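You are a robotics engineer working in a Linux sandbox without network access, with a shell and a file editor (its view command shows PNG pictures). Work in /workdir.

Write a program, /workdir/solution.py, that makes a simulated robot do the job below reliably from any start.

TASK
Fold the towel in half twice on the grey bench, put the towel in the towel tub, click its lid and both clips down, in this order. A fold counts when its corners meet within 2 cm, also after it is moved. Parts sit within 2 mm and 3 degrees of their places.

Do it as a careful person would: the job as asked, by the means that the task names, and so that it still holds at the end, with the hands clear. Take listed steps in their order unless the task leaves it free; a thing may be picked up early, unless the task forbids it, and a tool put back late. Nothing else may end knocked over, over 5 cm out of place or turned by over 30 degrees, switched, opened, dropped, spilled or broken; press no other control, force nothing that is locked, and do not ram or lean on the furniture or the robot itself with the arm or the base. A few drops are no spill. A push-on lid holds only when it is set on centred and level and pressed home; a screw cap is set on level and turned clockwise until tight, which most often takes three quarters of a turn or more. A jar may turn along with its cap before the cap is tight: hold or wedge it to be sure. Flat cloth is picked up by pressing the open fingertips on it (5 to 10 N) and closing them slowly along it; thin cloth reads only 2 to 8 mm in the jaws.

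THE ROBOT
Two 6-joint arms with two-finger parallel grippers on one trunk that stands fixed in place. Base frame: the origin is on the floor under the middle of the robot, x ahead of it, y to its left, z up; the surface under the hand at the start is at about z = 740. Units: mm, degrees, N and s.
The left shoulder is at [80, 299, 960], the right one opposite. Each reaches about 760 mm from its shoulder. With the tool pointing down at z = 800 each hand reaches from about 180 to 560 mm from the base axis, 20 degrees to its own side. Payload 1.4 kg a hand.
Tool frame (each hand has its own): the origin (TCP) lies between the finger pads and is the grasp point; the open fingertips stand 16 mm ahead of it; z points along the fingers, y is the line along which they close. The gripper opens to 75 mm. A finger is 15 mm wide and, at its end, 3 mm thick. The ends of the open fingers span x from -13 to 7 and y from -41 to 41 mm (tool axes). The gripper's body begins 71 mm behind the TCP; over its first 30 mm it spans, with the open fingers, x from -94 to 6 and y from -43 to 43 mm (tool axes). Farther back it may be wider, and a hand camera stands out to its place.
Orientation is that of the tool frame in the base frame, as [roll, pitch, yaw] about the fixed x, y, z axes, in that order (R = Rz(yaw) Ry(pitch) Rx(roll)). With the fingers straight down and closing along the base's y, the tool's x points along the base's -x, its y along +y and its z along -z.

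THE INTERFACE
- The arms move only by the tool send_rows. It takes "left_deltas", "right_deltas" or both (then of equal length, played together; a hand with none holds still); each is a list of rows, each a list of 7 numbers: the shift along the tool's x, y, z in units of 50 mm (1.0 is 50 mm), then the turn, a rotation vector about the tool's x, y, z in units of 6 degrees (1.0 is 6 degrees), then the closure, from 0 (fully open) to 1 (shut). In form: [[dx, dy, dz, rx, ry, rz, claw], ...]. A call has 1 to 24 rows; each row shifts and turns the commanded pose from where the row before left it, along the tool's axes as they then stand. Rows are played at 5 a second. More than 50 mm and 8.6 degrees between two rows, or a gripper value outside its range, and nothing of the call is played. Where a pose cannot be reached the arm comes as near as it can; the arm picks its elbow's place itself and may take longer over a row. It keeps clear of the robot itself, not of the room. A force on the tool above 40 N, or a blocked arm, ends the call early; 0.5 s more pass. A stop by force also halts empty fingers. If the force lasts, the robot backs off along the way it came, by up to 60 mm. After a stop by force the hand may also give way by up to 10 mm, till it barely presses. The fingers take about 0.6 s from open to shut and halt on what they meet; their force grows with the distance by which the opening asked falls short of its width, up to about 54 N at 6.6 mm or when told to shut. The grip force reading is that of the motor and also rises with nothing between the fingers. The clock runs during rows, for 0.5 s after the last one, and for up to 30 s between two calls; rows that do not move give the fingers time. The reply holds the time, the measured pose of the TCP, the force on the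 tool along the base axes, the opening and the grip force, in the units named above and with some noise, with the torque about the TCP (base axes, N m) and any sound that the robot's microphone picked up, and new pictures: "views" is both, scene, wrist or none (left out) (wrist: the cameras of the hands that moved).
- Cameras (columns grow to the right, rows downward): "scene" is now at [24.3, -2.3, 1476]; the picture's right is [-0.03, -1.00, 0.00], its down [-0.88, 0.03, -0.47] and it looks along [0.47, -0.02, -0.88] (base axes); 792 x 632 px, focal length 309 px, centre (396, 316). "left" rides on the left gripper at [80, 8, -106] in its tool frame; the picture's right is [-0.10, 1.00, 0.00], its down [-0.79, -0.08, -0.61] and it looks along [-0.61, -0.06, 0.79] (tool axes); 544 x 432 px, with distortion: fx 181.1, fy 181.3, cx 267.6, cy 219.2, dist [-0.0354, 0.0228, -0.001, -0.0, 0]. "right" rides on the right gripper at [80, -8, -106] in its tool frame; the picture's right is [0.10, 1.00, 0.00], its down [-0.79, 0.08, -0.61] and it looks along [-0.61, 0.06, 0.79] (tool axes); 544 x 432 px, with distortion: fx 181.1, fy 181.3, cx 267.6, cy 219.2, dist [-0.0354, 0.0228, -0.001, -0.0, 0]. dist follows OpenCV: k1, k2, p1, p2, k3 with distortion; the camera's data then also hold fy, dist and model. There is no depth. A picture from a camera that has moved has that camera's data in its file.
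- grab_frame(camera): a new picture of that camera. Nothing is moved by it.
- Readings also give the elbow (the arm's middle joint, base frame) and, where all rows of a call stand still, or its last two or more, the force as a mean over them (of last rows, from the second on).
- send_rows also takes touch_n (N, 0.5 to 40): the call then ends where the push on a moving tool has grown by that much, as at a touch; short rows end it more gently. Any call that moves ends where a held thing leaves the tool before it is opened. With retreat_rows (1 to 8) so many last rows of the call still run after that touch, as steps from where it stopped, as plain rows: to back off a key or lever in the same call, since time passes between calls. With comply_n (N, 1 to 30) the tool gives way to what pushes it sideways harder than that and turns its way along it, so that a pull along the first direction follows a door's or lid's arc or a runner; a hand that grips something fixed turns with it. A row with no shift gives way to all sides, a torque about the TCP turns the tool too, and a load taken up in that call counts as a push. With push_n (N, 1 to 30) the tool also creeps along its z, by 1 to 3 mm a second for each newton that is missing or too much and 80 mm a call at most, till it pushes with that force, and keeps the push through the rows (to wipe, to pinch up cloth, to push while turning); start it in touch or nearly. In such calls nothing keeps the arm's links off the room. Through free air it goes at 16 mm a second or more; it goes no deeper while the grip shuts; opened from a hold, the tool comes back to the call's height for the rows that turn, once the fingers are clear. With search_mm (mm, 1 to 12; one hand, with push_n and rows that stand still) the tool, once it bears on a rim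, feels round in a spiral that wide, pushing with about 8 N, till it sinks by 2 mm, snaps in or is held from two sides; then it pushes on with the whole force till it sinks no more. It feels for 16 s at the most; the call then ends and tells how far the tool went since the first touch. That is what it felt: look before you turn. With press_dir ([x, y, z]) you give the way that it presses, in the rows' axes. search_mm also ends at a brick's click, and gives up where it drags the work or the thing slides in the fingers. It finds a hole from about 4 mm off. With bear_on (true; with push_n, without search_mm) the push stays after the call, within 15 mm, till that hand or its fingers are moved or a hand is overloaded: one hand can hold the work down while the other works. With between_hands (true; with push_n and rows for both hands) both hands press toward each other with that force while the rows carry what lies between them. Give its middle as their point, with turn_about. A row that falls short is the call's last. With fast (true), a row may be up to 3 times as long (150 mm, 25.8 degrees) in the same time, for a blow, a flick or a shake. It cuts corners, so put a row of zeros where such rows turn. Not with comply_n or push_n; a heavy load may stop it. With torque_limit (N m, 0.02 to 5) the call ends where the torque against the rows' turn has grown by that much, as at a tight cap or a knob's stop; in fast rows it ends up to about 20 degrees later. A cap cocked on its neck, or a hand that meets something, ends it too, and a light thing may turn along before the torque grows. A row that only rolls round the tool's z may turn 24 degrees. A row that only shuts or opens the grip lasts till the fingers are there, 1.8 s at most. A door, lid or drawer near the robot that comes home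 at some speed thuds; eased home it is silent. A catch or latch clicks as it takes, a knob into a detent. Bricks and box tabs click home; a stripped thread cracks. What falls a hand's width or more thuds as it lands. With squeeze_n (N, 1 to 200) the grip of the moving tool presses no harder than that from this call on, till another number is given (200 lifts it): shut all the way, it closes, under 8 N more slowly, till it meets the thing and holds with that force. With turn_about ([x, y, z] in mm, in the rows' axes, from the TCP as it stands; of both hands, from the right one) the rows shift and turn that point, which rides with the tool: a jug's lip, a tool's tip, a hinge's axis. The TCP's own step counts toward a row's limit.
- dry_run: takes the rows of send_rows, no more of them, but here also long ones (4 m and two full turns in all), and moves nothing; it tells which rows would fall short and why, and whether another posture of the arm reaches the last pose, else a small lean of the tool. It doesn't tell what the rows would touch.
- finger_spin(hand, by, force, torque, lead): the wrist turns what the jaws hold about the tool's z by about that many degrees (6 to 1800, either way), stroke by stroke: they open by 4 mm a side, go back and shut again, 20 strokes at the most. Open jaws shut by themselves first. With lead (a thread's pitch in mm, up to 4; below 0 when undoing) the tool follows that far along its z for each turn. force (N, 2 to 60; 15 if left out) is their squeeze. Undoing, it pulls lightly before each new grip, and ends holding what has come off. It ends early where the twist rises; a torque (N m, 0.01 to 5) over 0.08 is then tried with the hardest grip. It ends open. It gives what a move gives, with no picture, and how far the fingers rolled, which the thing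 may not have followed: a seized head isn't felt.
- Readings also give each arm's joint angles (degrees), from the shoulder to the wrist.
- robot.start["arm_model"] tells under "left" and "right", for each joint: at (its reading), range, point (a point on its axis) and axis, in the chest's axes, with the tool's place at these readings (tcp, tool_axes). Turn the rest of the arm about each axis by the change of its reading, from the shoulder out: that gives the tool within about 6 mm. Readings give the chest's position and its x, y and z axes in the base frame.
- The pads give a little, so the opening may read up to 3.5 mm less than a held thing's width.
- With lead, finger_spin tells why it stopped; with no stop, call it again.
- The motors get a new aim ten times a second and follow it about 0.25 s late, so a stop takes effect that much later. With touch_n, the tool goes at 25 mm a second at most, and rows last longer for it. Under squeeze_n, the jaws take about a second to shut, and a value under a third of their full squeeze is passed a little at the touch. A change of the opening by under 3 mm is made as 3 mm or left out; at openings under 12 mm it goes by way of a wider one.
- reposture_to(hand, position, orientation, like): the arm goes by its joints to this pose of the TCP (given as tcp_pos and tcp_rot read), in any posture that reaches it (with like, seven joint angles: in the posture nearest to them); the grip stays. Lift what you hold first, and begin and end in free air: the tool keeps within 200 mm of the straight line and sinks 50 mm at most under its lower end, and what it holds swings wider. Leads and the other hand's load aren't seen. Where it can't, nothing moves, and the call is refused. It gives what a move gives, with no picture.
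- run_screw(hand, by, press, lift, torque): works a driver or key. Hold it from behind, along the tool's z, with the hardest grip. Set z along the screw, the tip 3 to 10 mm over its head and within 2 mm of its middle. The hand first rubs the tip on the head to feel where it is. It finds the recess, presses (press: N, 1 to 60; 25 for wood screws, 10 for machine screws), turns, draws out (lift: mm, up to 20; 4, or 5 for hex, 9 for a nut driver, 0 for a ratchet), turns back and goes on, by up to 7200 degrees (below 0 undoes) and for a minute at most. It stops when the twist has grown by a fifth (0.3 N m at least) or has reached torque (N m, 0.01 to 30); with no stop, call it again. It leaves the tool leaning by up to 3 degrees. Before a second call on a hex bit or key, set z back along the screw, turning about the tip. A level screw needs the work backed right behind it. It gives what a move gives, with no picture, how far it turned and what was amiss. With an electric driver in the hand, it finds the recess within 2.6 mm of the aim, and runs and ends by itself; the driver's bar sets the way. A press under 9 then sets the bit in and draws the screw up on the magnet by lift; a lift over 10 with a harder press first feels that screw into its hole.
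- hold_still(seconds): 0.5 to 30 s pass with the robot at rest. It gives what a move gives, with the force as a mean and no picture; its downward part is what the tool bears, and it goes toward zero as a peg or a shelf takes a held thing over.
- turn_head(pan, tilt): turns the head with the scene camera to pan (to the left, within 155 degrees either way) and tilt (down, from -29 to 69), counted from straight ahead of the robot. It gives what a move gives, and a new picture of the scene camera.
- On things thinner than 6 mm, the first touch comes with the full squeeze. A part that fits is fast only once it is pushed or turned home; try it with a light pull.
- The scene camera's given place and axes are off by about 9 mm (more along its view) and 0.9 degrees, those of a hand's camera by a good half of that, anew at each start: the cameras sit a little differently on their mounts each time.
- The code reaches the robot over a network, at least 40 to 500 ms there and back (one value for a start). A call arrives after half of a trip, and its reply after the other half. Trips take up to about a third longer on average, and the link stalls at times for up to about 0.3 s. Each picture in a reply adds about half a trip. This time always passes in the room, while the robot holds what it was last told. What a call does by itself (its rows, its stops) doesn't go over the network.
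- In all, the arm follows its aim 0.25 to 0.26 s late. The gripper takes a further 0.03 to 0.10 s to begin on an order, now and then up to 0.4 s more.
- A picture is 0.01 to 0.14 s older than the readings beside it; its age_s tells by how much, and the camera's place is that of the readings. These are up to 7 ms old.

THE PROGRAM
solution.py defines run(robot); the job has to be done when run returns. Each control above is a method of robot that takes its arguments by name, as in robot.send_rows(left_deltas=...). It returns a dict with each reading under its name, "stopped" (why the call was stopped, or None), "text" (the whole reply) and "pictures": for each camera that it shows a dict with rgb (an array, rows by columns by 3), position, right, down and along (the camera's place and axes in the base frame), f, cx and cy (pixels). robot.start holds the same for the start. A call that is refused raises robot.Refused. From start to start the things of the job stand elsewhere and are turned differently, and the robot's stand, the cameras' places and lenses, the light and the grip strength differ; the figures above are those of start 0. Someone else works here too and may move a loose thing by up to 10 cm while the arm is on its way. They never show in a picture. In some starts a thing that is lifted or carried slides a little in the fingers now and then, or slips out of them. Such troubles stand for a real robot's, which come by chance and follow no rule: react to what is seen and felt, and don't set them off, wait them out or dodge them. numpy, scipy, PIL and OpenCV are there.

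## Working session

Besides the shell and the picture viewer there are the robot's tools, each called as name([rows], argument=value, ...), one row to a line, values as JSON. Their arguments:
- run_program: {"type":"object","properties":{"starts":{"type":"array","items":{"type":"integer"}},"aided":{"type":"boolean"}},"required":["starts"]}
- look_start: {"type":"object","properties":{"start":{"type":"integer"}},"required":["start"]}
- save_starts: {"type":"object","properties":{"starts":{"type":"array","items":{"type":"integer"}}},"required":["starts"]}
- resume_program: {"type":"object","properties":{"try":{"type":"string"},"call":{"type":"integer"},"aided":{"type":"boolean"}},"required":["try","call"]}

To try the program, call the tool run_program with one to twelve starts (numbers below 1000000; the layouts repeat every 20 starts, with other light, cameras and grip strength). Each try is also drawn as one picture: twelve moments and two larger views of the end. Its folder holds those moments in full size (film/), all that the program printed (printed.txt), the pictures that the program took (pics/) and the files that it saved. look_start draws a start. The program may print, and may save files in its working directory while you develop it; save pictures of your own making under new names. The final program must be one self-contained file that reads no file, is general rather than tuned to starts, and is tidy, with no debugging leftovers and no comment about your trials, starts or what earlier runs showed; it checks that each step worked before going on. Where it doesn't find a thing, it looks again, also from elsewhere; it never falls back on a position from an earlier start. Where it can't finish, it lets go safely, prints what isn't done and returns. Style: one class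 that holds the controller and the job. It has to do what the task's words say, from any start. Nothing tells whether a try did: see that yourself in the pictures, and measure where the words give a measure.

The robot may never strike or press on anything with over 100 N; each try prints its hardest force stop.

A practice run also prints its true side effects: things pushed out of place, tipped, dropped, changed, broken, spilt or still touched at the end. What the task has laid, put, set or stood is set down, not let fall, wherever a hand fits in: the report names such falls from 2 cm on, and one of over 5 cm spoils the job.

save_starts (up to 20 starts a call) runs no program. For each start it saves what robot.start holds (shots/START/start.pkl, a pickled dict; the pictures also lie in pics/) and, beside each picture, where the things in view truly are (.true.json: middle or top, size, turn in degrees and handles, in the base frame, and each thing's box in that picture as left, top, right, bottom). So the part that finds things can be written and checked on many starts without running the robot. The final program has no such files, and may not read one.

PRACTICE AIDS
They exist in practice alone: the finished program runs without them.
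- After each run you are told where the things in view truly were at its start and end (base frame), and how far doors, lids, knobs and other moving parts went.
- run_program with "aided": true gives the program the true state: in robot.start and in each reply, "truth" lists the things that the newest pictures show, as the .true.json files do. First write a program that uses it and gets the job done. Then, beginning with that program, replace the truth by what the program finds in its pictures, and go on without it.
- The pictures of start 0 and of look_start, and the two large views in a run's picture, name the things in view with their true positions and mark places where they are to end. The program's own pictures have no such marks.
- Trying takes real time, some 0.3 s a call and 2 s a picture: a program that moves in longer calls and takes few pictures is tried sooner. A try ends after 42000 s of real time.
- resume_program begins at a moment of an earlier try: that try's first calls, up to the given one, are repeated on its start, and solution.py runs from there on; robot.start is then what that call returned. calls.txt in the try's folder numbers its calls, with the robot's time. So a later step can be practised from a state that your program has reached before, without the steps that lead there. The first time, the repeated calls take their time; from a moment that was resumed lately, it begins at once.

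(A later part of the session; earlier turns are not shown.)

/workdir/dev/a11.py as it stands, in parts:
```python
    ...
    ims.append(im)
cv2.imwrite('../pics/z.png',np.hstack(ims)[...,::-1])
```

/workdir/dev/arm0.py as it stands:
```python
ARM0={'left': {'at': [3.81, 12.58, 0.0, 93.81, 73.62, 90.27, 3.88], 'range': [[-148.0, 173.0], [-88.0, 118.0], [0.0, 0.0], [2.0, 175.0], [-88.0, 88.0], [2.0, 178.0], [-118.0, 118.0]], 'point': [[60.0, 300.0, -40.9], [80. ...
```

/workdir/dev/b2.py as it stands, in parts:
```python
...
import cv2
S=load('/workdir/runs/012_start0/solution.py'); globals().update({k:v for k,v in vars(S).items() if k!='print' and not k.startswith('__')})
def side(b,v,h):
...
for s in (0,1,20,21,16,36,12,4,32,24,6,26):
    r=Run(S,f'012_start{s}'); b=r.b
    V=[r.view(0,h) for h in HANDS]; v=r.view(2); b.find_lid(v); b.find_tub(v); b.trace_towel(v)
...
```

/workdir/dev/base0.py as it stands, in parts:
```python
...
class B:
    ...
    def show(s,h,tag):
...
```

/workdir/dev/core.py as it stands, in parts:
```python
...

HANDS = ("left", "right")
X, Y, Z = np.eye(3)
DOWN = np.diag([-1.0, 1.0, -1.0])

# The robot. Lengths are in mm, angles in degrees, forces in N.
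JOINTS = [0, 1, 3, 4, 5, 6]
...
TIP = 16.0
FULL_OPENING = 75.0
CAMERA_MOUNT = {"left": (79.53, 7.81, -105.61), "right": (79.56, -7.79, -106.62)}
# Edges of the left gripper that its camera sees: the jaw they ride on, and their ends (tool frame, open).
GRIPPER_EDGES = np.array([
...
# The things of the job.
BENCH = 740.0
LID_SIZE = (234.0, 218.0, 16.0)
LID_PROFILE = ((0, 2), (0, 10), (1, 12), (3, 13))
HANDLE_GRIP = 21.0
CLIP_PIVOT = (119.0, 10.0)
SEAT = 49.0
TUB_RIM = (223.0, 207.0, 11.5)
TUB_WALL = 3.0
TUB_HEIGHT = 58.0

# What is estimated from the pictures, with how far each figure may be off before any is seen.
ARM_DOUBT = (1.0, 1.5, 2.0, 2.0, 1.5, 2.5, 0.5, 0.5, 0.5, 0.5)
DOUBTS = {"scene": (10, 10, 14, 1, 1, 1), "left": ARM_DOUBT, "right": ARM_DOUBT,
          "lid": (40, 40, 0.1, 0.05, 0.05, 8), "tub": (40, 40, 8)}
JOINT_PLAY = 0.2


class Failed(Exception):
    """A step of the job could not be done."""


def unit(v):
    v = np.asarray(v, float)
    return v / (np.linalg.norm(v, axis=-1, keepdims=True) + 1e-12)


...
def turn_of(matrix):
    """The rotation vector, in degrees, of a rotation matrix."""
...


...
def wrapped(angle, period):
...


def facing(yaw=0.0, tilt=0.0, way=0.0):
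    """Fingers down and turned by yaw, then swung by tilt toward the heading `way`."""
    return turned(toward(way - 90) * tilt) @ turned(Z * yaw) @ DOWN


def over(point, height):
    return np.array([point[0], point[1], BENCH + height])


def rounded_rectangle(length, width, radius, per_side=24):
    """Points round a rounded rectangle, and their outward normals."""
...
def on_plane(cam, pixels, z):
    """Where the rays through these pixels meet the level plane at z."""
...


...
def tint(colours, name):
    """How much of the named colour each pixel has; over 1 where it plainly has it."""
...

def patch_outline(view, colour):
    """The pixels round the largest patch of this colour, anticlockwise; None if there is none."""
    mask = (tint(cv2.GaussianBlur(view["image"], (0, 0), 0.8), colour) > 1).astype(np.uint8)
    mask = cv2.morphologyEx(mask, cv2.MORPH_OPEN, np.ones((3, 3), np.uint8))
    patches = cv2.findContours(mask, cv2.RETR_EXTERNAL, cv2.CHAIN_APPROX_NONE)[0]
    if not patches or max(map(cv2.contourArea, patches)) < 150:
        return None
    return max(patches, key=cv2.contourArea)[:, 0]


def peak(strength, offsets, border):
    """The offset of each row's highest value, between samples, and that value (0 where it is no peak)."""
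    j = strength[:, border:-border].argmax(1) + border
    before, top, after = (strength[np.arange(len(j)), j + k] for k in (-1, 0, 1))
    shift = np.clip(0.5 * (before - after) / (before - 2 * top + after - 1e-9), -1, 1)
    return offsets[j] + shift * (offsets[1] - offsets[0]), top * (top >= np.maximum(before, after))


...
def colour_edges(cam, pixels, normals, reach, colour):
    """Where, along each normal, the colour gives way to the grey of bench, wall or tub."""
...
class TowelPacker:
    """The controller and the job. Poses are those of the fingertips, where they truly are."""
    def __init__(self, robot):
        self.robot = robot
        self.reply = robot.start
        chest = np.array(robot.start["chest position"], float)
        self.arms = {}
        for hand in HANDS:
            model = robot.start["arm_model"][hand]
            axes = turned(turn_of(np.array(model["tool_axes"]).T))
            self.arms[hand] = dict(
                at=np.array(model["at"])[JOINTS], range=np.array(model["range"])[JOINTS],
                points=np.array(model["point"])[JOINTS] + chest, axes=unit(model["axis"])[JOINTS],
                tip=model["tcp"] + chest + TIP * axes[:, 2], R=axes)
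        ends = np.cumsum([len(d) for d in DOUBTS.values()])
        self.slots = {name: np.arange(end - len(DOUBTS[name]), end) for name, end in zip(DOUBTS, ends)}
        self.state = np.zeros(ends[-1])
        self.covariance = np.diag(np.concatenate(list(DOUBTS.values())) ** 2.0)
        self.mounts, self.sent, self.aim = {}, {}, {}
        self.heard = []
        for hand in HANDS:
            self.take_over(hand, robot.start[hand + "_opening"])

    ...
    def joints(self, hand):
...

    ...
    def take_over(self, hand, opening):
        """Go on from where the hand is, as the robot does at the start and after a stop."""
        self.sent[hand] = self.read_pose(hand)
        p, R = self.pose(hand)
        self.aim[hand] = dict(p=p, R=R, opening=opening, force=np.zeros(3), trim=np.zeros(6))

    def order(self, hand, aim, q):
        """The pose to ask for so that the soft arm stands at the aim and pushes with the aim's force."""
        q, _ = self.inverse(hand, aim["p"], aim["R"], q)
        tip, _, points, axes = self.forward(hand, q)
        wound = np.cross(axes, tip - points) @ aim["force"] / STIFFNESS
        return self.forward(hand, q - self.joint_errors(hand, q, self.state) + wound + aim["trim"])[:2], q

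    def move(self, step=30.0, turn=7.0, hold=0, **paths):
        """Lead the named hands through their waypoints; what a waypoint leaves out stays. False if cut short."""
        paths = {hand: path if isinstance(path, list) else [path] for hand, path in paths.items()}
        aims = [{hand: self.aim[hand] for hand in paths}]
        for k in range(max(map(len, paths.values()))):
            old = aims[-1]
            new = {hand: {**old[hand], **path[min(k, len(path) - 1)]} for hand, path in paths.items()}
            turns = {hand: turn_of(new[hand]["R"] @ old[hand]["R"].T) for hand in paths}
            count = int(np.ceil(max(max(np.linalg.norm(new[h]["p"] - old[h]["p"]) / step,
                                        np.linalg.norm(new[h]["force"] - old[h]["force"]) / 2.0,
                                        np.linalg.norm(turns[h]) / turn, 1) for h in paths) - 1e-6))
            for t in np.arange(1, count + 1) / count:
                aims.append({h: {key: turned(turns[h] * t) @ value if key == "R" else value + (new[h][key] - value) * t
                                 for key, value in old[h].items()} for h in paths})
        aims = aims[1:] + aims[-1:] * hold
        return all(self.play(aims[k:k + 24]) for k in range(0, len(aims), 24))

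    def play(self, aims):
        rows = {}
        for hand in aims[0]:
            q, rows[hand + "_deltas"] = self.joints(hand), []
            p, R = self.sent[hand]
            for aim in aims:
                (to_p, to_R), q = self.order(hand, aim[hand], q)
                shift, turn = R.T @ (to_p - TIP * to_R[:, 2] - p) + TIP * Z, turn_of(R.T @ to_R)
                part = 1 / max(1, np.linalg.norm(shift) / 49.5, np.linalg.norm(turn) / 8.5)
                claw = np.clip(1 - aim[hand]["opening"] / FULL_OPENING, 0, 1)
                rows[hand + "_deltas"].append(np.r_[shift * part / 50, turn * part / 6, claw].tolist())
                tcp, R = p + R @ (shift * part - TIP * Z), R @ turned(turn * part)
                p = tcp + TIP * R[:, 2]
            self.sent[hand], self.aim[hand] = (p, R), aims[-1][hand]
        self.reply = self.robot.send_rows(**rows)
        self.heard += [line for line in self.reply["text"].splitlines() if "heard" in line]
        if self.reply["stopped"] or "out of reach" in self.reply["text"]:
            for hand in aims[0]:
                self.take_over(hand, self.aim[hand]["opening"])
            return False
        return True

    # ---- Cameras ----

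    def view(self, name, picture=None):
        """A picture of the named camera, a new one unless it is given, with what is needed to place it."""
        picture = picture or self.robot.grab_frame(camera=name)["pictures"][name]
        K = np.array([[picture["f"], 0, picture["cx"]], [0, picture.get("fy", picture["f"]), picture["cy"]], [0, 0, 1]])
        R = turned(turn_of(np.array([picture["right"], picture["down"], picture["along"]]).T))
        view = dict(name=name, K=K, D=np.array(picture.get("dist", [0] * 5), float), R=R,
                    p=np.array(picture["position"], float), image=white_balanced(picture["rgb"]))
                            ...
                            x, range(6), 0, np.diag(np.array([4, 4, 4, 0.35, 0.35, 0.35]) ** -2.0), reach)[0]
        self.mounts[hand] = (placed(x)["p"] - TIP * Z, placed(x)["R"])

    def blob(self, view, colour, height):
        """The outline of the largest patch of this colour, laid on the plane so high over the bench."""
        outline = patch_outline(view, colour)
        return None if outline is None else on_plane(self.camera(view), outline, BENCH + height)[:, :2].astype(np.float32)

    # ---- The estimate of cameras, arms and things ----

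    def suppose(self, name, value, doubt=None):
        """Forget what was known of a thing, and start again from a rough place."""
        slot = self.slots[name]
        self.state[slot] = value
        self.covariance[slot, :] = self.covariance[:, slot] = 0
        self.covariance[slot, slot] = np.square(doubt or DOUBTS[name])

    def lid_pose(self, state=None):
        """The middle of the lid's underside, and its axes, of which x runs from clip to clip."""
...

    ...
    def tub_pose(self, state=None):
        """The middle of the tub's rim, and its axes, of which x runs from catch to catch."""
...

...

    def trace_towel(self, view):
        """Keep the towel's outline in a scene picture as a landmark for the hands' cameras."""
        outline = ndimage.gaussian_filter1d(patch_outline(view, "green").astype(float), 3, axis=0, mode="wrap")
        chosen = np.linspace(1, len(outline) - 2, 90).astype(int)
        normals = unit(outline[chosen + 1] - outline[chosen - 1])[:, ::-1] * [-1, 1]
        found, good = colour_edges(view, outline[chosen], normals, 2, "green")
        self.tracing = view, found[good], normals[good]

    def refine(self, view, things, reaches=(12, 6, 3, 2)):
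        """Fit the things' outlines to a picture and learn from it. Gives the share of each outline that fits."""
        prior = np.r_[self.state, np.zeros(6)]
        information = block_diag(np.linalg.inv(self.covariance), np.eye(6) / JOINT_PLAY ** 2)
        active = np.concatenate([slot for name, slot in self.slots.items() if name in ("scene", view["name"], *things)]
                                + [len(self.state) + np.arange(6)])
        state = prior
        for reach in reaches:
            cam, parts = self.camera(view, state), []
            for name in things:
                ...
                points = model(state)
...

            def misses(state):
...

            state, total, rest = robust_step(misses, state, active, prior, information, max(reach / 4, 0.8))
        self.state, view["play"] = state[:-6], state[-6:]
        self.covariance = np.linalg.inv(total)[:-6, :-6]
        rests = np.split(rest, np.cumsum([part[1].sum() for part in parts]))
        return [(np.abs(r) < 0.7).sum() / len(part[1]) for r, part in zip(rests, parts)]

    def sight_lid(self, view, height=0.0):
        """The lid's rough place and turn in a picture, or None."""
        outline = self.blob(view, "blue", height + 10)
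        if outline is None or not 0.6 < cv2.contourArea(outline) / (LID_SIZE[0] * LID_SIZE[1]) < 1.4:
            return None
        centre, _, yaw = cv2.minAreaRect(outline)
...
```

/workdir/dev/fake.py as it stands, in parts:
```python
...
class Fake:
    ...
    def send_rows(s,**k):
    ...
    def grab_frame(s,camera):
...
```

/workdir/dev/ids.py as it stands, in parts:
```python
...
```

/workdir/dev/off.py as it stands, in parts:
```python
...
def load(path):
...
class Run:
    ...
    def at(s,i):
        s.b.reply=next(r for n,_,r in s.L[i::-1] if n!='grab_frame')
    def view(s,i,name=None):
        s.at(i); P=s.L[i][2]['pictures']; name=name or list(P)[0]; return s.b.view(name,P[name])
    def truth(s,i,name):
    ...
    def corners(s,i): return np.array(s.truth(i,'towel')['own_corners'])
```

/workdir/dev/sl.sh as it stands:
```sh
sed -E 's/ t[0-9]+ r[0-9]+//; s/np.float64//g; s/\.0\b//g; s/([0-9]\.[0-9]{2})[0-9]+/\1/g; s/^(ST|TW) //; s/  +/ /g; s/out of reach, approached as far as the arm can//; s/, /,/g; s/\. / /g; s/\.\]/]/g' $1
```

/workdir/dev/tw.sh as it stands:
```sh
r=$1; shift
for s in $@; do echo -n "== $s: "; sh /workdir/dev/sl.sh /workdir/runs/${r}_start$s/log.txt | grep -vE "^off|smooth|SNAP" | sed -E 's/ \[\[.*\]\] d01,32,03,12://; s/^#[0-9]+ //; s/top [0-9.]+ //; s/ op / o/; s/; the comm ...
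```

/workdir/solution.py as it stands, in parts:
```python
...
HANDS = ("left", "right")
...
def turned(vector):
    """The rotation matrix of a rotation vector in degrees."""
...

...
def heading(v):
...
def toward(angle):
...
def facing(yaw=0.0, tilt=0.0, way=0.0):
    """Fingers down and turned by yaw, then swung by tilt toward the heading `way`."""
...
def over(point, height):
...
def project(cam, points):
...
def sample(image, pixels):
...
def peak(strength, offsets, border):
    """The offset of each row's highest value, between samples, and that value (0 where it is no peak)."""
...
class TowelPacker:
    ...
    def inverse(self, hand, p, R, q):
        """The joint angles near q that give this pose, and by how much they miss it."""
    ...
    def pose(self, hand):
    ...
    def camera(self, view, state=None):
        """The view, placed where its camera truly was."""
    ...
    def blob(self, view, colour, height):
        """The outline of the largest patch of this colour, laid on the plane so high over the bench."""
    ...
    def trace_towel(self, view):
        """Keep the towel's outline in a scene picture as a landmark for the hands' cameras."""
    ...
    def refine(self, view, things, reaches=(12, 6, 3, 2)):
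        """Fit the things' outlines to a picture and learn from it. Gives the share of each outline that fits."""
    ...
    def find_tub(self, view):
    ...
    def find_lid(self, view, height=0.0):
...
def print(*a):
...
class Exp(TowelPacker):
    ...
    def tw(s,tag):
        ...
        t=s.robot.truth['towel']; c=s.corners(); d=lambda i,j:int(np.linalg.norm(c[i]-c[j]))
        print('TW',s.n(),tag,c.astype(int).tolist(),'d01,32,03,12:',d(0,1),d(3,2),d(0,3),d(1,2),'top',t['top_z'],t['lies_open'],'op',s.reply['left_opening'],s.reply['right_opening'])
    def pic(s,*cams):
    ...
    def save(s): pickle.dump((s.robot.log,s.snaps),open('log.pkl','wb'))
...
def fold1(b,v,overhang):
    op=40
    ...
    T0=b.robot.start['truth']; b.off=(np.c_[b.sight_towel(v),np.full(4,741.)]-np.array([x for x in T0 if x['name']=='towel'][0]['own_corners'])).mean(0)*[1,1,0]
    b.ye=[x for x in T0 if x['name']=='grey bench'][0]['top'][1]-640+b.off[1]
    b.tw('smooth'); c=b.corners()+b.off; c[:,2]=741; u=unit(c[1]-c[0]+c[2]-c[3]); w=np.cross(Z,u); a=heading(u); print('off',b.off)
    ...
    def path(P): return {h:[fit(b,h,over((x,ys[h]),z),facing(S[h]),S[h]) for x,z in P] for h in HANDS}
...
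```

```bash
cd /workdir/dev; cat > b3.py <<'E'
from off import *
import cv2,time
S=load('/workdir/runs/012_start0/solution.py'); globals().update({k:v for k,v in vars(S).items() if k!='print' and not k.startswith('__')})
def edge(b,view,near):
    offsets=np.arange(-20,200,1.0); shade=np.log(cv2.GaussianBlur(view['image'].min(2),(0,0),.7)+10); best=(0,)
    cam=b.camera(view)
    for yaw in np.arange(-8,8.1,.25):
        grid=near+np.linspace(-140,140,29)[:,None,None]*toward(yaw)+offsets[:,None]*toward(yaw-90)
        drop=-ndimage.gaussian_filter1d(sample(shade,project(cam,grid)),1.2,axis=1,order=1)
        (o,),(s,)=peak(np.sort(drop,0)[:20].mean(0,keepdims=True),offsets,3)
        if s>best[0]: best=s,near+o*toward(yaw-90),yaw
    return best
ims=[]
for s in (0,1,20,21,16,36,12,4,32,24,6,26):
    r=Run(S,f'012_start{s}'); b=r.b
    V=[r.view(0,h) for h in HANDS]; v=r.view(2); b.find_lid(v); b.find_tub(v); b.trace_towel(v)
    for w in V: b.refine(w,('lid','towel'),(40,25,15,8,4,2))
    G=[i for i,x in enumerate(r.L) if x[0]=='grab_frame']
    for i in G[1:3]: b.refine(r.view(i),('lid','towel'),(25,15,8,4,2))
    C=[]
    for i in G[3:5]:
        w=r.view(i); o=b.blob(w,'green',1.5).astype(float); C.append(np.array([o[(o@[d,1 if w['name']=='left' else -1]).argmax()] for d in(-1,1)]))
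    t=r.corners(i)[:,:2]; rot=heading(C[0].mean(0)-C[1].mean(0))-heading(t[2:].mean(0)-t[:2].mean(0)); near=over(C[1].mean(0),0)
    t0=time.time(); sc,p,yaw=edge(b,w,near); ye=r.truth(0,'grey bench')['top'][1]-640
    print(s,'score %.2f yaw %.2f rot %.2f edge-listed %.1f t %.2f'%(sc,yaw,rot,t[:2,1].mean()-np.linalg.norm(p-near)-ye,time.time()-t0))
    for i in G:
        r.at(i)
        if 'right' in r.L[i][2]['pictures'] and b.reply['right_joint angles'][5]<35 and b.reply['right_opening']>70:
            w=r.view(i); cam=b.camera(w); im=cv2.resize(r.L[i][2]['pictures']['right']['rgb'],None,fx=2,fy=2)
            for z in(0,-25):
                for q in project(cam,p+np.arange(-100,300,12)[:,None]*toward(yaw)+Z*z): cv2.circle(im,tuple(np.int32(q*2+.5)),2,(255,0,0),-1)
            ims.append(im[:560,380:780])
cv2.imwrite('../pics/z.png',np.vstack([np.hstack(ims[:4]),np.hstack((ims[4:]+ims)[:4])])[...,::-1])
for tilt in(10,15,20,30):
  for roll in(55,65,75):
    print(tilt,roll,[ (lambda q:(int(q[0][3]),int(q[0][4]),int(q[0][5]),int(q[1])))(b.inverse('right',over((x,y),0),turned(X*roll)@facing(0,tilt),np.array([-30,50,120,0,25,0.]))) for x in(385,430) for y in(-205,-405,-450)])
print(b.arms['right']['range'])
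E
python3 b3.py; cat ../runs/011_start12/printed.txt | cut -c1-600 | tail; sh sl.sh ../runs/011_start12/log.txt | cut -c1-170 | sed -n 5,16p
```

```text
0 score 0.15 yaw 0.50 rot 0.26 edge-listed -14.4 t 0.08
1 score 0.15 yaw 0.50 rot 0.03 edge-listed -15.5 t 0.08
20 score 0.13 yaw 0.75 rot 0.08 edge-listed -15.3 t 0.09
21 score 0.20 yaw 0.25 rot -0.10 edge-listed -14.7 t 0.08
16 score 0.17 yaw -0.50 rot -0.78 edge-listed -16.6 t 0.06
36 score 0.15 yaw -0.25 rot -0.89 edge-listed -15.1 t 0.08
12 score 0.14 yaw -1.25 rot -2.07 edge-listed -15.8 t 0.05
4 score 0.13 yaw -1.25 rot -0.70 edge-listed -12.9 t 0.05
32 score 0.14 yaw -1.25 rot -2.40 edge-listed -15.2 t 0.05
24 score 0.12 yaw -0.75 rot -0.87 edge-listed -12.3 t 0.05
6 score 0.21 yaw 0.00 rot -0.18 edge-listed -15.5 t 0.06
26 score 0.14 yaw 0.25 rot 0.24 edge-listed -13.8 t 0.05
10 55 [(12, 34, -2, 0), (70, 41, -46, 0), (83, 44, -52, 0), (18, 34, 0, 0), (76, 40, -42, 0), (88, 42, -48, 38)]
10 65 [(16, 24, -8, 0), (88, 36, -56, 0), (88, 39, -61, 131), (21, 24, -4, 0), (88, 34, -52, 59), (86, 37, -56, 143)]
10 75 [(27, 15, -17, 0), (88, 32, -68, 162), (88, 36, -70, 173), (29, 14, -11, 0), (85, 29, -63, 170), (82, 33, -66, 177)]
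15 55 [(0, 34, 3, 0), (63, 38, -44, 0), (76, 41, -50, 0), (5, 34, 5, 0), (66, 37, -39, 0), (82, 39, -45, 0)]
15 65 [(0, 24, 1, 0), (80, 33, -54, 0), (88, 36, -59, 43), (4, 24, 4, 0), (85, 31, -49, 0), (88, 33, -54, 54)]
15 75 [(4, 14, -2, 0), (88, 29, -67, 83), (88, 33, -67, 177), (4, 14, 4, 0), (88, 26, -61, 164), (83, 29, -65, 168)]
20 55 [(-13, 34, 10, 0), (55, 36, -41, 0), (68, 38, -48, 0), (-8, 35, 12, 0), (56, 34, -35, 0), (71, 36, -42, 0)]
20 65 [(-16, 24, 10, 0), (72, 30, -51, 0), (87, 33, -57, 0), (-12, 25, 14, 0), (74, 28, -45, 0), (88, 30, -52, 32)]
20 75 [(-21, 14, 14, 0), (88, 26, -64, 30), (88, 29, -68, 187), (-21, 15, 21, 0), (88, 23, -59, 74), (86, 26, -63, 158)]
30 55 [(-41, 37, 22, 0), (36, 30, -34, 0), (51, 32, -43, 0), (-35, 38, 24, 0), (34, 29, -25, 0), (50, 30, -35, 0)]
30 65 [(-50, 28, 29, 0), (53, 24, -43, 0), (70, 26, -52, 0), (-45, 29, 32, 0), (49, 22, -33, 0), (68, 24, -43, 0)]
30 75 [(-66, 19, 41, 0), (76, 19, -57, 0), (88, 22, -64, 27), (-61, 21, 45, 0), (73, 16, -47, 0), (88, 19, -57, 43)]
[[-148.  173.]
 [ -88.  118.]
 [   2.  175.]
 [ -88.   88.]
 [   2.  178.]
 [-118.  118.]]
lidview [(0.45),(0.21)]
#7 down tub [602,313] -81 0 lid-tub [-252.5 -84 -49 ] -11 0 clips 99.9 99.9 op 74.9 F [-1.1,-0.3,1.5] err [-0 -1.1 0.6]
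#8 shut tub [602,313] -81 0 lid-tub [-252 -86 -49] -11 0 clips 99.9 99.9 op 59.5 F [0.1,-0.5,1.7] err [-0.1 -1.2 0.3]
 >> 9 ['stopped in row 5 (left hand): the held thing left the tool; the commanded pose is now the measured one']
[(0)] [348.5 228.4 60.2 0.1 0.6 87.4]
#10 lift tub [602,313] -81 0 lid-tub [-257.5 -85 -49 ] -11 0 clips 99.6 99.7 op 0 F [0,0.9,-0.1] err [0 0 0]
[(0),(0)] [ 1 0.4 29.2] [ 0.2 -0.5 0 ]
#13 over tub [602,313] -81 0 lid-tub [-257.5 -85 -49 ] -11 0 clips 99.6 99.7 op 0 F [-0.5,-0.3,0.1] err [0.9 0.4 4.2]
[(0),(0)] [-0.3 0.5 15.5] [ 0.2 0.3 -0 ]
#16 over tub [602,313] -81 0 lid-tub [-257.5 -85 -49 ] -11 0 clips 99.6 99.7 op 0 F [1.7,-0.2,0.2] err [0.7 0.8 2.6]
#17 over tub [602,313] -81 0 lid-tub [-257.5 -85 -49 ] -11 0 clips 99.6 99.7 op 0 F [1.3,-0.9,0.7] err [-0.5 1 -0.3]
#18 set tub [602,313] -81 0 lid-tub [-257.5 -85 -49 ] -11 0 clips 99.6 99.7 op 0 F [4.1,-0.4,0.3] err [-5.6 1.1 -5.2]
```

View /workdir/pics/z.png

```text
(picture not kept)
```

```bash
cd /workdir/dev; for s in 0 7; do sh sl.sh ../runs/011_start$s/log.txt | sed -E 's/ F \[.*//; s/; the commanded.*//' | cut -c1-120 | head -$((s==0?9:48)); echo; done; cat ../runs/011_start0/calls.txt | head -9 | tr '\n' ' '; cd ..; P=runs/011_start7/pics; ls $P/*png | tr '\n' ' ' | sed 's#runs/011_start7/pics/##g'
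```

```text
True True
tilt 20 False
tubview [(0.03),(0.60)]
est [610.3 288.5 798 ] 77.59 [342.7 230.7 740 ] [340,230,758]
lidview [(0.47),(0.23)]
#7 down tub [608,284] -103 0 lid-tub [-302 5.5 -49 ] 19 0 clips 99.8 99.7 op 75
#8 shut tub [608,284] -103 0 lid-tub [-302 5.5 -49 ] 19 0 clips 99.8 99.7 op 0
[(0)] [341.3 233.3 93.3 0.1 0.4 95.8]
#10 lift tub [608,284] -103 0 lid-tub [-302 5.5 -49 ] 19 0 clips 99.8 99.7 op 0

True True
tilt 25 True
tubview [(0),(0.69)]
#6 pulled tub [580,139] -3 0 lid-tub [-241 17.5 -49 ] 89 0 clips 99.9 99.9 op 75
tubview [(0),(0.76)]
est [594.8 137.3 798 ] -3.25 [353.2 154.4 740 ] [339,156,758]
lidview [(0.46),(0.46)]
#11 down tub [580,139] -3 0 lid-tub [-241 17.5 -49 ] 89 0 clips 99.9 99.9 op 45.3
#12 shut tub [580,139] -3 0 lid-tub [-241.5 17.5 -49 ] 89 0 clips 99.9 99.9 op 15.3
[(0.29)] [347.2 157.7 90.9 0.3 0.8 85.7]
#14 lift tub [580,139] -3 0 lid-tub [-246.5 19.5 41.5] 89 1 clips 99.9 99.9 op 15.3
[(0.52),(0.77)] [-2.3 6.4 25 ] [ 1.1 0.6 -0.4]
#17 over tub [580,139] -3 0 lid-tub [-1.5 6.5 23.5] 0 1 clips 99.9 99.9 op 15.3
[(0.52),(0.77)] [ 1.2 3.4 15.8] [0.1 0.5 0.2]
#20 over tub [580,139] -3 0 lid-tub [ 1 4.5 14.5] 0 1 clips 99.9 99.9 op 15.3
#21 over tub [580,139] -3 0 lid-tub [ 1 2 10] 0 0 clips 99.9 99.9 op 15.3
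 >> 22 ['heard: snap']
#22 set tub [580,139] -3 0 lid-tub [-0.5 0 0.5] 0 0 clips 99.9 99.9 op 15.3
#23 8 tub [579,139] -3 0 lid-tub [0.5 0 0.5] 0 0 clips 99.9 99.9 op 15.3
[(0.52),(0.75)] [-0.4 -0.8 1.4] [-0.1 -0.2 0 ]
#26 pressed tub [580,139] -3 0 lid-tub [-0.5 0 0.5] 0 0 clips 99.9 99.9 op 15.3
work [-181.3 18.4 0 ]
#28 pulled tub [399,157] -92 0 lid-tub [0 0 0.5] 0 0 clips 99.9 99.9 op 15.3
[(0.40)]
#34 swept tub [399,157] -93 0 lid-tub [-0.5 0 0 ] 1 0 clips 22.6 99.9 op 47.1
#35 bear tub [398,157] -93 0 lid-tub [0.5 0 0.5] 1 0 clips 21.4 99.9 op 47.7
#38 squeeze tub [398,158] -93 0 lid-tub [ 0 -0.5 0.5] 1 0 clips 8.4 99.9 op 40.2
 >> 39 ['heard: click','stopped in row 3 (left hand): the held thing left the tool
#39 squeeze tub [398,151] -92 0 lid-tub [0.5 0 0 ] 0 0 clips -0 99.9 op 33.9
#40 squeeze tub [398,151] -92 0 lid-tub [0.5 0 0.5] 0 0 clips -0 99.9 op 27.9
#42 off tub [398,151] -92 0 lid-tub [0.5 0 0 ] 0 0 clips -0 99.9 op 48.3
#45 swept tub [400,158] -92 0 lid-tub [0 0 0.5] 0 0 clips -0 8 op 47.7
#46 bear tub [400,158] -92 0 lid-tub [0 0 0.5] 0 0 clips -0 8.4 op 48.3
 >> 49 ['heard: click','stopped in row 3 (left hand): the held thing left the tool
#49 squeeze tub [402,165] -92 0 lid-tub [-0.5 0 0 ] 0 0 clips 0 -0 op 39.9
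#50 squeeze tub [402,165] -92 0 lid-tub [-0.5 0 0.5] 0 0 clips -0 -0 op 34.2
#51 squeeze tub [402,165] -92 0 lid-tub [-0.5 0 0.5] 0 0 clips -0 -0 op 28.5
#53 off tub [402,165] -92 0 lid-tub [-0.5 0 0 ] 0 0 clips -0 -0 op 48.6
#55 end tub [402,165] -92 0 lid-tub [-0.5 0 0 ] 0 0 clips -0 -0 op 48.6

1 4.1 s send_rows 2 4.4 s grab_frame 3 9.6 s send_rows 4 9.8 s grab_frame 5 12.4 s send_rows 6 12.7 s grab_frame 7 15.4 s send_rows 8 17.1 s send_rows 9 19.5 s send_rows 000_left.png 000_right.png 000_scene.png 002_scene.png 005_left.png 010_left.png 013_left.png 018_left.png 021_left.png 022_scene.png 024_left.png 025_scene.png 031_left.png 032_scene.png 036_left.png 038_left.png 041_left.png 045_left.png 046_scene.png 051_left.png 055_left.png 059_left.png 060_scene.png 064_left.png 069_scene.png 
```

```bash
cd /workdir/dev; cat ../runs/0*/log.txt | grep ">>" | sed -E 's/.*>> [0-9]+ //; s/[0-9]+(\.[0-9]+)?/N/g' | cut -c1-330 | sort | uniq -c | sort -rn | head -14; cat > b4.py <<'E'
from off import *
import cv2,time
S=load('/workdir/runs/012_start0/solution.py'); globals().update({k:v for k,v in vars(S).items() if k!='print' and not k.startswith('__')})
for s in (0,1,26,20):
    r=Run(S,f'012_start{s}'); b=r.b
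    V=[r.view(0,h) for h in HANDS]; v=r.view(2); b.find_lid(v); b.find_tub(v); b.trace_towel(v)
    for w in V: b.refine(w,('lid','towel'),(40,25,15,8,4,2))
    G=[i for i,x in enumerate(r.L) if x[0]=='grab_frame']
    for i in G[1:3]: b.refine(r.view(i),('lid','towel'),(25,15,8,4,2))
    for i in (21,24,26,28,30)[:5 if s<2 else 2]:
        w=r.view(i); o=b.blob(w,'green',2).astype(float); c=o[(o@np.array([(-1,-1),(1,-1),(1,1),(-1,1)]).T).argmax(0)]
        print(s,i,'tip',b.pose('right')[0],'seen',c.round().tolist(),'true',r.corners(i)[[0,3]].tolist())
E
python3 b4.py
```

```text
     18 ['right hand out of reach, approached as far as the arm can: row N (row N: joint N at its end (N is at the shoulder); short by N mm and N degrees)']
     13 ['left hand out of reach, approached as far as the arm can: row N (row N: the arm would meet the other arm; short by N mm and N degrees)']
     12 ['right hand out of reach, approached as far as the arm can: row N (row N: the arm would meet the other arm; short by N mm and N degrees)']
     10 ['stopped in row N (right hand): the held thing left the tool; the commanded pose is now the measured one']
      8 ['stopped in row N (left hand): the held thing left the tool; the commanded pose is now the measured one']
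      6    >> ['right hand out of reach, approached as far as the arm can: row N (row N: joint N at its end (N is at the shoulder); short by N mm and N degrees)']
      4 ['heard: snap']
      4 ['heard: click']
      3 ['stopped in row N (left hand): the arm was blocked (arm near the other arm); the commanded pose is now the measured one']
      3 ['heard: click', 'stopped in row N (left hand): the held thing left the tool; the commanded pose is now the measured one']
      3    >> ['right hand out of reach, approached as far as the arm can: row N (row N: joint N at its end (N is at the shoulder); short by N mm and N degrees)', 'stops so far: N']
      2    >> ['stops so far: N']
      2    >> ["right hand out of reach, approached as far as the arm can: row N (row N: the arm can't take that pose from this posture; short by N mm and N degrees)"]
      1 ['right hand out of reach, approached as far as the arm can: row N (row N: the arm would meet the other arm; short by N mm and N degrees)', 'the left forearm leant on something, up to N N']
0 21 tip [408.4  21.2 793.6] seen [[330.0, -159.0], [486.0, -282.0], [488.0, 33.0], [333.0, 38.0]] true [[331.0, -321.0, 743.0], [334.0, 37.0, 742.0]]
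0 24 tip [409.   17.9 743.2] seen [[333.0, -115.0], [483.0, -234.0], [488.0, -29.0], [341.0, 47.0]] true [[330.0, -310.0, 745.0], [341.0, 44.0, 743.0]]
0 26 tip [ 407.2 -140.2  856.5] seen [[334.0, -312.0], [484.0, -315.0], [487.0, -108.0], [352.0, -75.0]] true [[330.0, -311.0, 745.0], [341.0, -109.0, 852.0]]
0 28 tip [ 408.1 -264.3  790.1] seen [[335.0, -312.0], [489.0, -310.0], [487.0, -133.0], [335.0, -131.0]] true [[330.0, -311.0, 745.0], [337.0, -234.0, 788.0]]
0 30 tip [ 408.1 -273.6  754.6] seen [[335.0, -312.0], [473.0, -310.0], [487.0, -132.0], [335.0, -129.0]] true [[330.0, -311.0, 745.0], [333.0, -250.0, 754.0]]
1 21 tip [416.7  58.6 791.3] seen [[329.0, -102.0], [489.0, -230.0], [495.0, 66.0], [335.0, 73.0]] true [[328.0, -284.0, 746.0], [336.0, 72.0, 742.0]]
1 24 tip [414.1  52.5 745.5] seen [[331.0, -73.0], [491.0, -201.0], [496.0, 67.0], [345.0, 84.0]] true [[327.0, -271.0, 746.0], [347.0, 83.0, 741.0]]
1 26 tip [ 408.7 -104.6  856.7] seen [[332.0, -268.0], [483.0, -281.0], [519.0, -57.0], [349.0, -12.0]] true [[328.0, -272.0, 746.0], [339.0, -78.0, 848.0]]
1 28 tip [ 405.5 -229.5  790.2] seen [[331.0, -273.0], [486.0, -272.0], [480.0, -98.0], [336.0, -96.0]] true [[328.0, -272.0, 746.0], [332.0, -203.0, 792.0]]
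1 30 tip [ 403.9 -237.8  752.9] seen [[331.0, -272.0], [452.0, -272.0], [471.0, -98.0], [339.0, -85.0]] true [[328.0, -272.0, 746.0], [329.0, -216.0, 763.0]]
26 21 tip [411.6   3.4 793.3] seen [[330.0, -174.0], [483.0, -296.0], [491.0, 15.0], [334.0, 23.0]] true [[324.0, -336.0, 745.0], [330.0, 20.0, 742.0]]
26 24 tip [409.6   1.3 745.5] seen [[331.0, -135.0], [486.0, -256.0], [490.0, -48.0], [340.0, 27.0]] true [[323.0, -324.0, 745.0], [338.0, 29.0, 742.0]]
20 21 tip [415.5  59.7 793.9] seen [[328.0, -104.0], [486.0, -233.0], [494.0, 65.0], [335.0, 72.0]] true [[330.0, -287.0, 745.0], [335.0, 70.0, 742.0]]
20 24 tip [414.1  56.3 745.2] seen [[330.0, -68.0], [489.0, -196.0], [492.0, 12.0], [343.0, 84.0]] true [[328.0, -277.0, 744.0], [346.0, 79.0, 746.0]]
```

```bash
cd /workdir/dev; cp core.py core_old.py; python3 - <<'E'
import re
s=open('core.py').read()
def rep(a,b,n=1):
    global s
    assert a in s,a
    s=s.replace(a,b,n)
def cut(a,b,new=''):
    global s
    i=s.index(a); j=s.index(b,i) if b else len(s)
    s=s[:i]+new+s[j:]
rep('import cv2\n','import re\n\nimport cv2\n')
rep('HANDS = ("left", "right")\n','HANDS = ("left", "right")\nSIDE = {"left": 1, "right": -1}\n')
rep('DOWN = np.diag([-1.0, 1.0, -1.0])\n','DOWN = np.diag([-1.0, 1.0, -1.0])\nNO_FORCE = np.zeros(3)\n')
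cut('class Failed','def unit')
rep('BENCH = 740.0\n','BENCH = 740.0\nBENCH_THICKNESS = 29.0\nTOWEL = (295.0, 358.0)\n')
rep('CLIP_PIVOT = (119.0, 10.0)\n','CLIP_PIVOT = (119.0, 10.0)\nCLIP_END = (154.0, 35.0)\n')
rep('TUB_HEIGHT = 58.0\n','''TUB_HEIGHT = 58.0

# How the towel is handled.
PINCH_INSET = {"left": 30.0, "right": 40.0}
PINCH_OPENING = 40.0
PINCH_FORCE = 7.0
OVERHANG = 32.0
HEM_DEPTH = 46.0
FOLD_ROLL = 30.0
PACKET_GRIP = 60.0
LAY_ROLL = 20.0
''')
cut('def facing','def over','''def facing(yaw=0.0, tilt=0.0, roll=0.0):
    """Fingers down, swung forward by tilt and to the left by roll, with the whole hand turned by yaw."""
    return turned(Z * yaw) @ turned(X * roll) @ turned(Y * -tilt) @ DOWN


''')
cut('def patch_outline','def peak','''def patches(view, colour):
    """The pixels round each sizeable patch of this colour, anticlockwise, the largest patch first."""
    mask = (tint(cv2.GaussianBlur(view["image"], (0, 0), 0.8), colour) > 1).astype(np.uint8)
    mask = cv2.morphologyEx(mask, cv2.MORPH_OPEN, np.ones((3, 3), np.uint8))
    found = sorted(cv2.findContours(mask, cv2.RETR_EXTERNAL, cv2.CHAIN_APPROX_NONE)[0], key=cv2.contourArea)[::-1]
    return [patch[:, 0] for patch in found if cv2.contourArea(patch) > max(150, cv2.contourArea(found[0]) / 12)]


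def area(outline):
    return cv2.contourArea(np.float32(outline[:, :2]))


def extent(outline, origin, yaw, lane):
    """How far an outline reaches from the origin, backward and forward along yaw, within a lane this wide."""
    local = (outline - origin) @ turned(Z * yaw)
    inside = local[np.abs(local[:, 1]) < lane / 2, 0]
    return (inside.min(), inside.max()) if len(inside) else (np.nan, np.nan)


def corners_of(outline, yaw):
    """The near right, far right, far left and near left corner of an outline, looking along yaw."""
    return outline[(outline @ np.transpose([toward(yaw + a) for a in (-135, -45, 45, 135)])).argmax(0)]


''')
rep('''        self.heard = []
''','''        self.heard = ""
        self.tracing = self.bench = self.homes = self.grip = self.held = None
''')
cut('    def move(','    # ---- Cameras','''    def move(self, step=30.0, turn=7.0, hold=0, **paths):
        """Lead the named hands through their waypoints; what a waypoint leaves out stays.

        Gives False where a hand loses what it holds on the way."""
        paths = {hand: path if isinstance(path, list) else [path] for hand, path in paths.items()}
        aims = [{hand: self.aim[hand] for hand in paths}]
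        for k in range(max(map(len, paths.values()))):
            old = aims[-1]
            new = {hand: {**old[hand], **path[min(k, len(path) - 1)]} for hand, path in paths.items()}
            turns = {hand: turn_of(new[hand]["R"] @ old[hand]["R"].T) for hand in paths}
            count = int(np.ceil(max(max(np.linalg.norm(new[h]["p"] - old[h]["p"]) / step,
                                        np.linalg.norm(new[h]["force"] - old[h]["force"]) / 2.0,
                                        np.linalg.norm(turns[h]) / turn, 1) for h in paths) - 1e-6))
            for t in np.arange(1, count + 1) / count:
                aims.append({h: {key: turned(turns[h] * t) @ value if key == "R" else value + (new[h][key] - value) * t
                                 for key, value in old[h].items()} for h in paths})
        aims = aims[1:] + aims[-1:] * hold
        while aims:
            played = self.play(aims[:24])
            if self.reply["stopped"]:
                if "left the tool" not in self.reply["text"]:
                    raise RuntimeError(f"the arm was stopped: {self.reply['stopped']}")
                if min(map(self.opening, paths)) < EMPTY:
                    return False
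            aims = aims[played:] or aims[-1:] * bool(self.reply["stopped"])
        return True

    def play(self, aims):
        """Send one call's worth of aims. Gives how many of them were played."""
        rows = {}
        for hand in aims[0]:
            q, rows[hand + "_deltas"] = self.joints(hand), []
            p, R = self.sent[hand]
            for aim in aims:
                (to_p, to_R), q = self.order(hand, aim[hand], q)
                shift, turn = R.T @ (to_p - TIP * to_R[:, 2] - p) + TIP * Z, turn_of(R.T @ to_R)
                part = 1 / max(1, np.linalg.norm(shift) / 49.5, np.linalg.norm(turn) / 8.5)
                claw = np.clip(1 - aim[hand]["opening"] / FULL_OPENING, 0, 1)
                rows[hand + "_deltas"].append(np.r_[shift * part / 50, turn * part / 6, claw].tolist())
                tcp, R = p + R @ (shift * part - TIP * Z), R @ turned(turn * part)
                p = tcp + TIP * R[:, 2]
            self.sent[hand], self.aim[hand] = (p, R), aims[-1][hand]
        self.reply = self.robot.send_rows(**rows)
        self.heard += " ".join(re.findall(r"heard.*", self.reply["text"]))
        cut = re.search(r"(?:stopped in|out of reach.*?) row (\\d+)", self.reply["text"])
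        if cut or self.reply["stopped"]:
            for hand in aims[0]:
                self.take_over(hand, self.aim[hand]["opening"])
        return max(1, int(cut[1])) if cut else len(aims)

    def opening(self, hand):
        return self.reply[hand + "_opening"]

    def reaches(self, hand, p, R):
        q, miss = self.inverse(hand, p, R, np.array([0, 30, 80, 60, 90, 0.0]))
        return miss < 0.5 and q[2] > 28 and abs(q[3]) < 78 and 15 < q[4] < 165 and abs(q[5]) < 110

    def attitude(self, hand, points, yaw, tilt=0, roll=0):
        """The hand's axes, tilted as little more than asked as it takes to reach all these points."""
        for more in range(0, 60, 3):
            R = facing(yaw, tilt + more, roll)
            if all(self.reaches(hand, p, R) for p in points):
                return R
        raise RuntimeError(f"the {hand} hand cannot reach {np.round(points[0])}")

    def waypoint(self, hand, p, yaw, tilt=0, roll=0):
        return dict(p=p, R=self.attitude(hand, [p], yaw, tilt, roll), force=NO_FORCE)

    def travel(self, **goals):
        """Go to these waypoints over everything that stands on the bench, and come to rest."""
        paths = {}
        for hand, goal in goals.items():
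            start = self.aim[hand]["p"]
            level = max(start[2], goal["p"][2], BENCH + min(130, np.linalg.norm(goal["p"] - start)))
            paths[hand] = [dict(p=np.r_[start[:2], min(level, BENCH + 130)] if start[2] < BENCH + 130 else start),
                           {**goal, "p": np.r_[goal["p"][:2], min(level, goal["p"][2] + 70)]}, goal]
        self.move(45, 8, hold=1, **paths)

    def park(self, *hands):
        self.travel(**{hand: dict(p=np.array([260, 560 * SIDE[hand], 980.0]), R=facing(50 * SIDE[hand])) for hand in hands})

    def release(self, *hands, opening=FULL_OPENING, lift=80):
        """Stop pressing, open the jaws, and rise."""
        self.move(25, hold=1, **{hand: [dict(force=NO_FORCE), dict(opening=opening), {}, dict(p=self.aim[hand]["p"] + Z * lift)]
                                 for hand in hands})

''')
rep('FULL_OPENING = 75.0\n','FULL_OPENING = 75.0\nEMPTY = 0.8\n')
rep(', force=np.zeros(3), trim=np.zeros(6))',', force=NO_FORCE)')
rep(' + wound + aim["trim"])',' + wound)')
cut('    def blob(','    # ---- The estimate','''    def outlines(self, view, colour, height):
        """The outlines of the patches of this colour, laid on the plane so high over the bench."""
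        return [on_plane(self.camera(view), patch, BENCH + height) for patch in patches(view, colour)]

''')
cut('    def trace_towel','    def refine')
rep('''    def refine(self, view, things, reaches=(12, 6, 3, 2)):
        """Fit the things' outlines to a picture and learn from it. Gives the share of each outline that fits."""
''','''    def refine(self, view, things, reaches, enough=0.2):
        """Fit the things' outlines to a picture. Where enough of one fits, learn from it and give that share, else 0."""
''')
cut('        self.state, view["play"] = state[:-6]',None,'''        rests = np.split(rest, np.cumsum([part[1].sum() for part in parts]))
        share = max((np.abs(r) < 0.7).sum() / len(part[1]) for r, part in zip(rests, parts))
        if share < enough:
            return 0
        self.state, view["play"] = state[:-6], state[-6:]
        self.covariance = np.linalg.inv(total)[:-6, :-6]
        return share
''')
open('core.py','w').write(s)
E
cat > job.py <<'E'

    # ---- Finding things ----

    def find_lid(self, view, height=0.0):
        outlines = self.outlines(view, "blue", height + 10)
        if not outlines or not 0.6 < area(outlines[0]) / (LID_SIZE[0] * LID_SIZE[1]) < 1.4:
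            return False
        centre, _, yaw = cv2.minAreaRect(np.float32(outlines[0][:, :2]))
        cam, yellow = self.camera(view), tint(view["image"], "yellow").clip(0, 1)
        clips = np.array([(side * x, y, 0) for side in (-1, 1) for x in range(110, 155, 4) for y in (-20, 0, 20)])
        yaw = max((yaw, yaw + 90), key=lambda a: sample(
            yellow, project(cam, clips @ turned(Z * a).T + over(centre, height + 12))).sum())
        self.suppose("lid", (*centre, height, 0, 0, yaw))
        return self.refine(view, ("lid",), (4, 2, 2))

    def find_tub(self, view):
        """Find the clear tub by its thin pale rim."""
        cell, half = 2.5, 64
        grey = cv2.GaussianBlur(view["image"].min(2), (0, 0), 0.6)
        palest = np.clip((grey / cv2.dilate(grey + 1, np.ones((11, 11))) - 0.8) / 0.12, 0, 1) * (grey > 90)
        thin = np.clip(grey - cv2.GaussianBlur(grey, (0, 0), 1.6), 0, 8) * palest
        grid = np.stack(np.broadcast_arrays(*np.ogrid[150:1000:cell, -450:750:cell], BENCH + TUB_HEIGHT), -1)
        plan = sample(thin, project(self.camera(view), grid)).astype(np.float32)
        best, place = 1.2, None
        for yaw in np.arange(-45, 135, 2.0):
            ring = (rounded_rectangle(*TUB_RIM)[0] @ turned(Z * yaw).T)[:, 1::-1] / cell + half
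            shape = cv2.polylines(np.zeros((2 * half + 1,) * 2, np.uint8), [np.int32(ring * 16)], True, 255, 1, cv2.LINE_AA, 4)
            shape = shape.astype(np.float32) / float(shape.sum())
            _, score, _, (j, i) = cv2.minMaxLoc(cv2.filter2D(plan, -1, shape - cv2.GaussianBlur(shape, (0, 0), 3)))
            if score > best:
                best, place = score, np.r_[grid[i, j, :2], yaw]
        if place is None:
            return False
        self.suppose("tub", place)
        return self.refine(view, ("tub",), (3, 2, 1.5), 0.25)

    def find_towel(self, view):
        """Keep the towel's outline in this picture, also as a landmark for the hands' cameras."""
        found = patches(view, "green")
        if not found:
            return False
        outline = ndimage.gaussian_filter1d(found[0].astype(float), 3, axis=0, mode="wrap")
        chosen = np.linspace(1, len(outline) - 2, 90).astype(int)
        normals = unit(outline[chosen + 1] - outline[chosen - 1])[:, ::-1] * [-1, 1]
        pixels, good = colour_edges(view, outline[chosen], normals, 2, "green")
        self.tracing = view, pixels[good], normals[good]
        return good.sum() > 10

    def look_for(self, *things):
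        """Find these things with the head's camera, turning the head where one is not seen."""
        ahead = np.array(self.robot.start["head pan, tilt"], float)
        for k, turn in enumerate(((0, 0), (20, -8), (-20, -8), (0, 6), (0, -16))):
            if k:
                pan, tilt = np.clip(ahead + turn, (-150, 0), (150, 68)).tolist()
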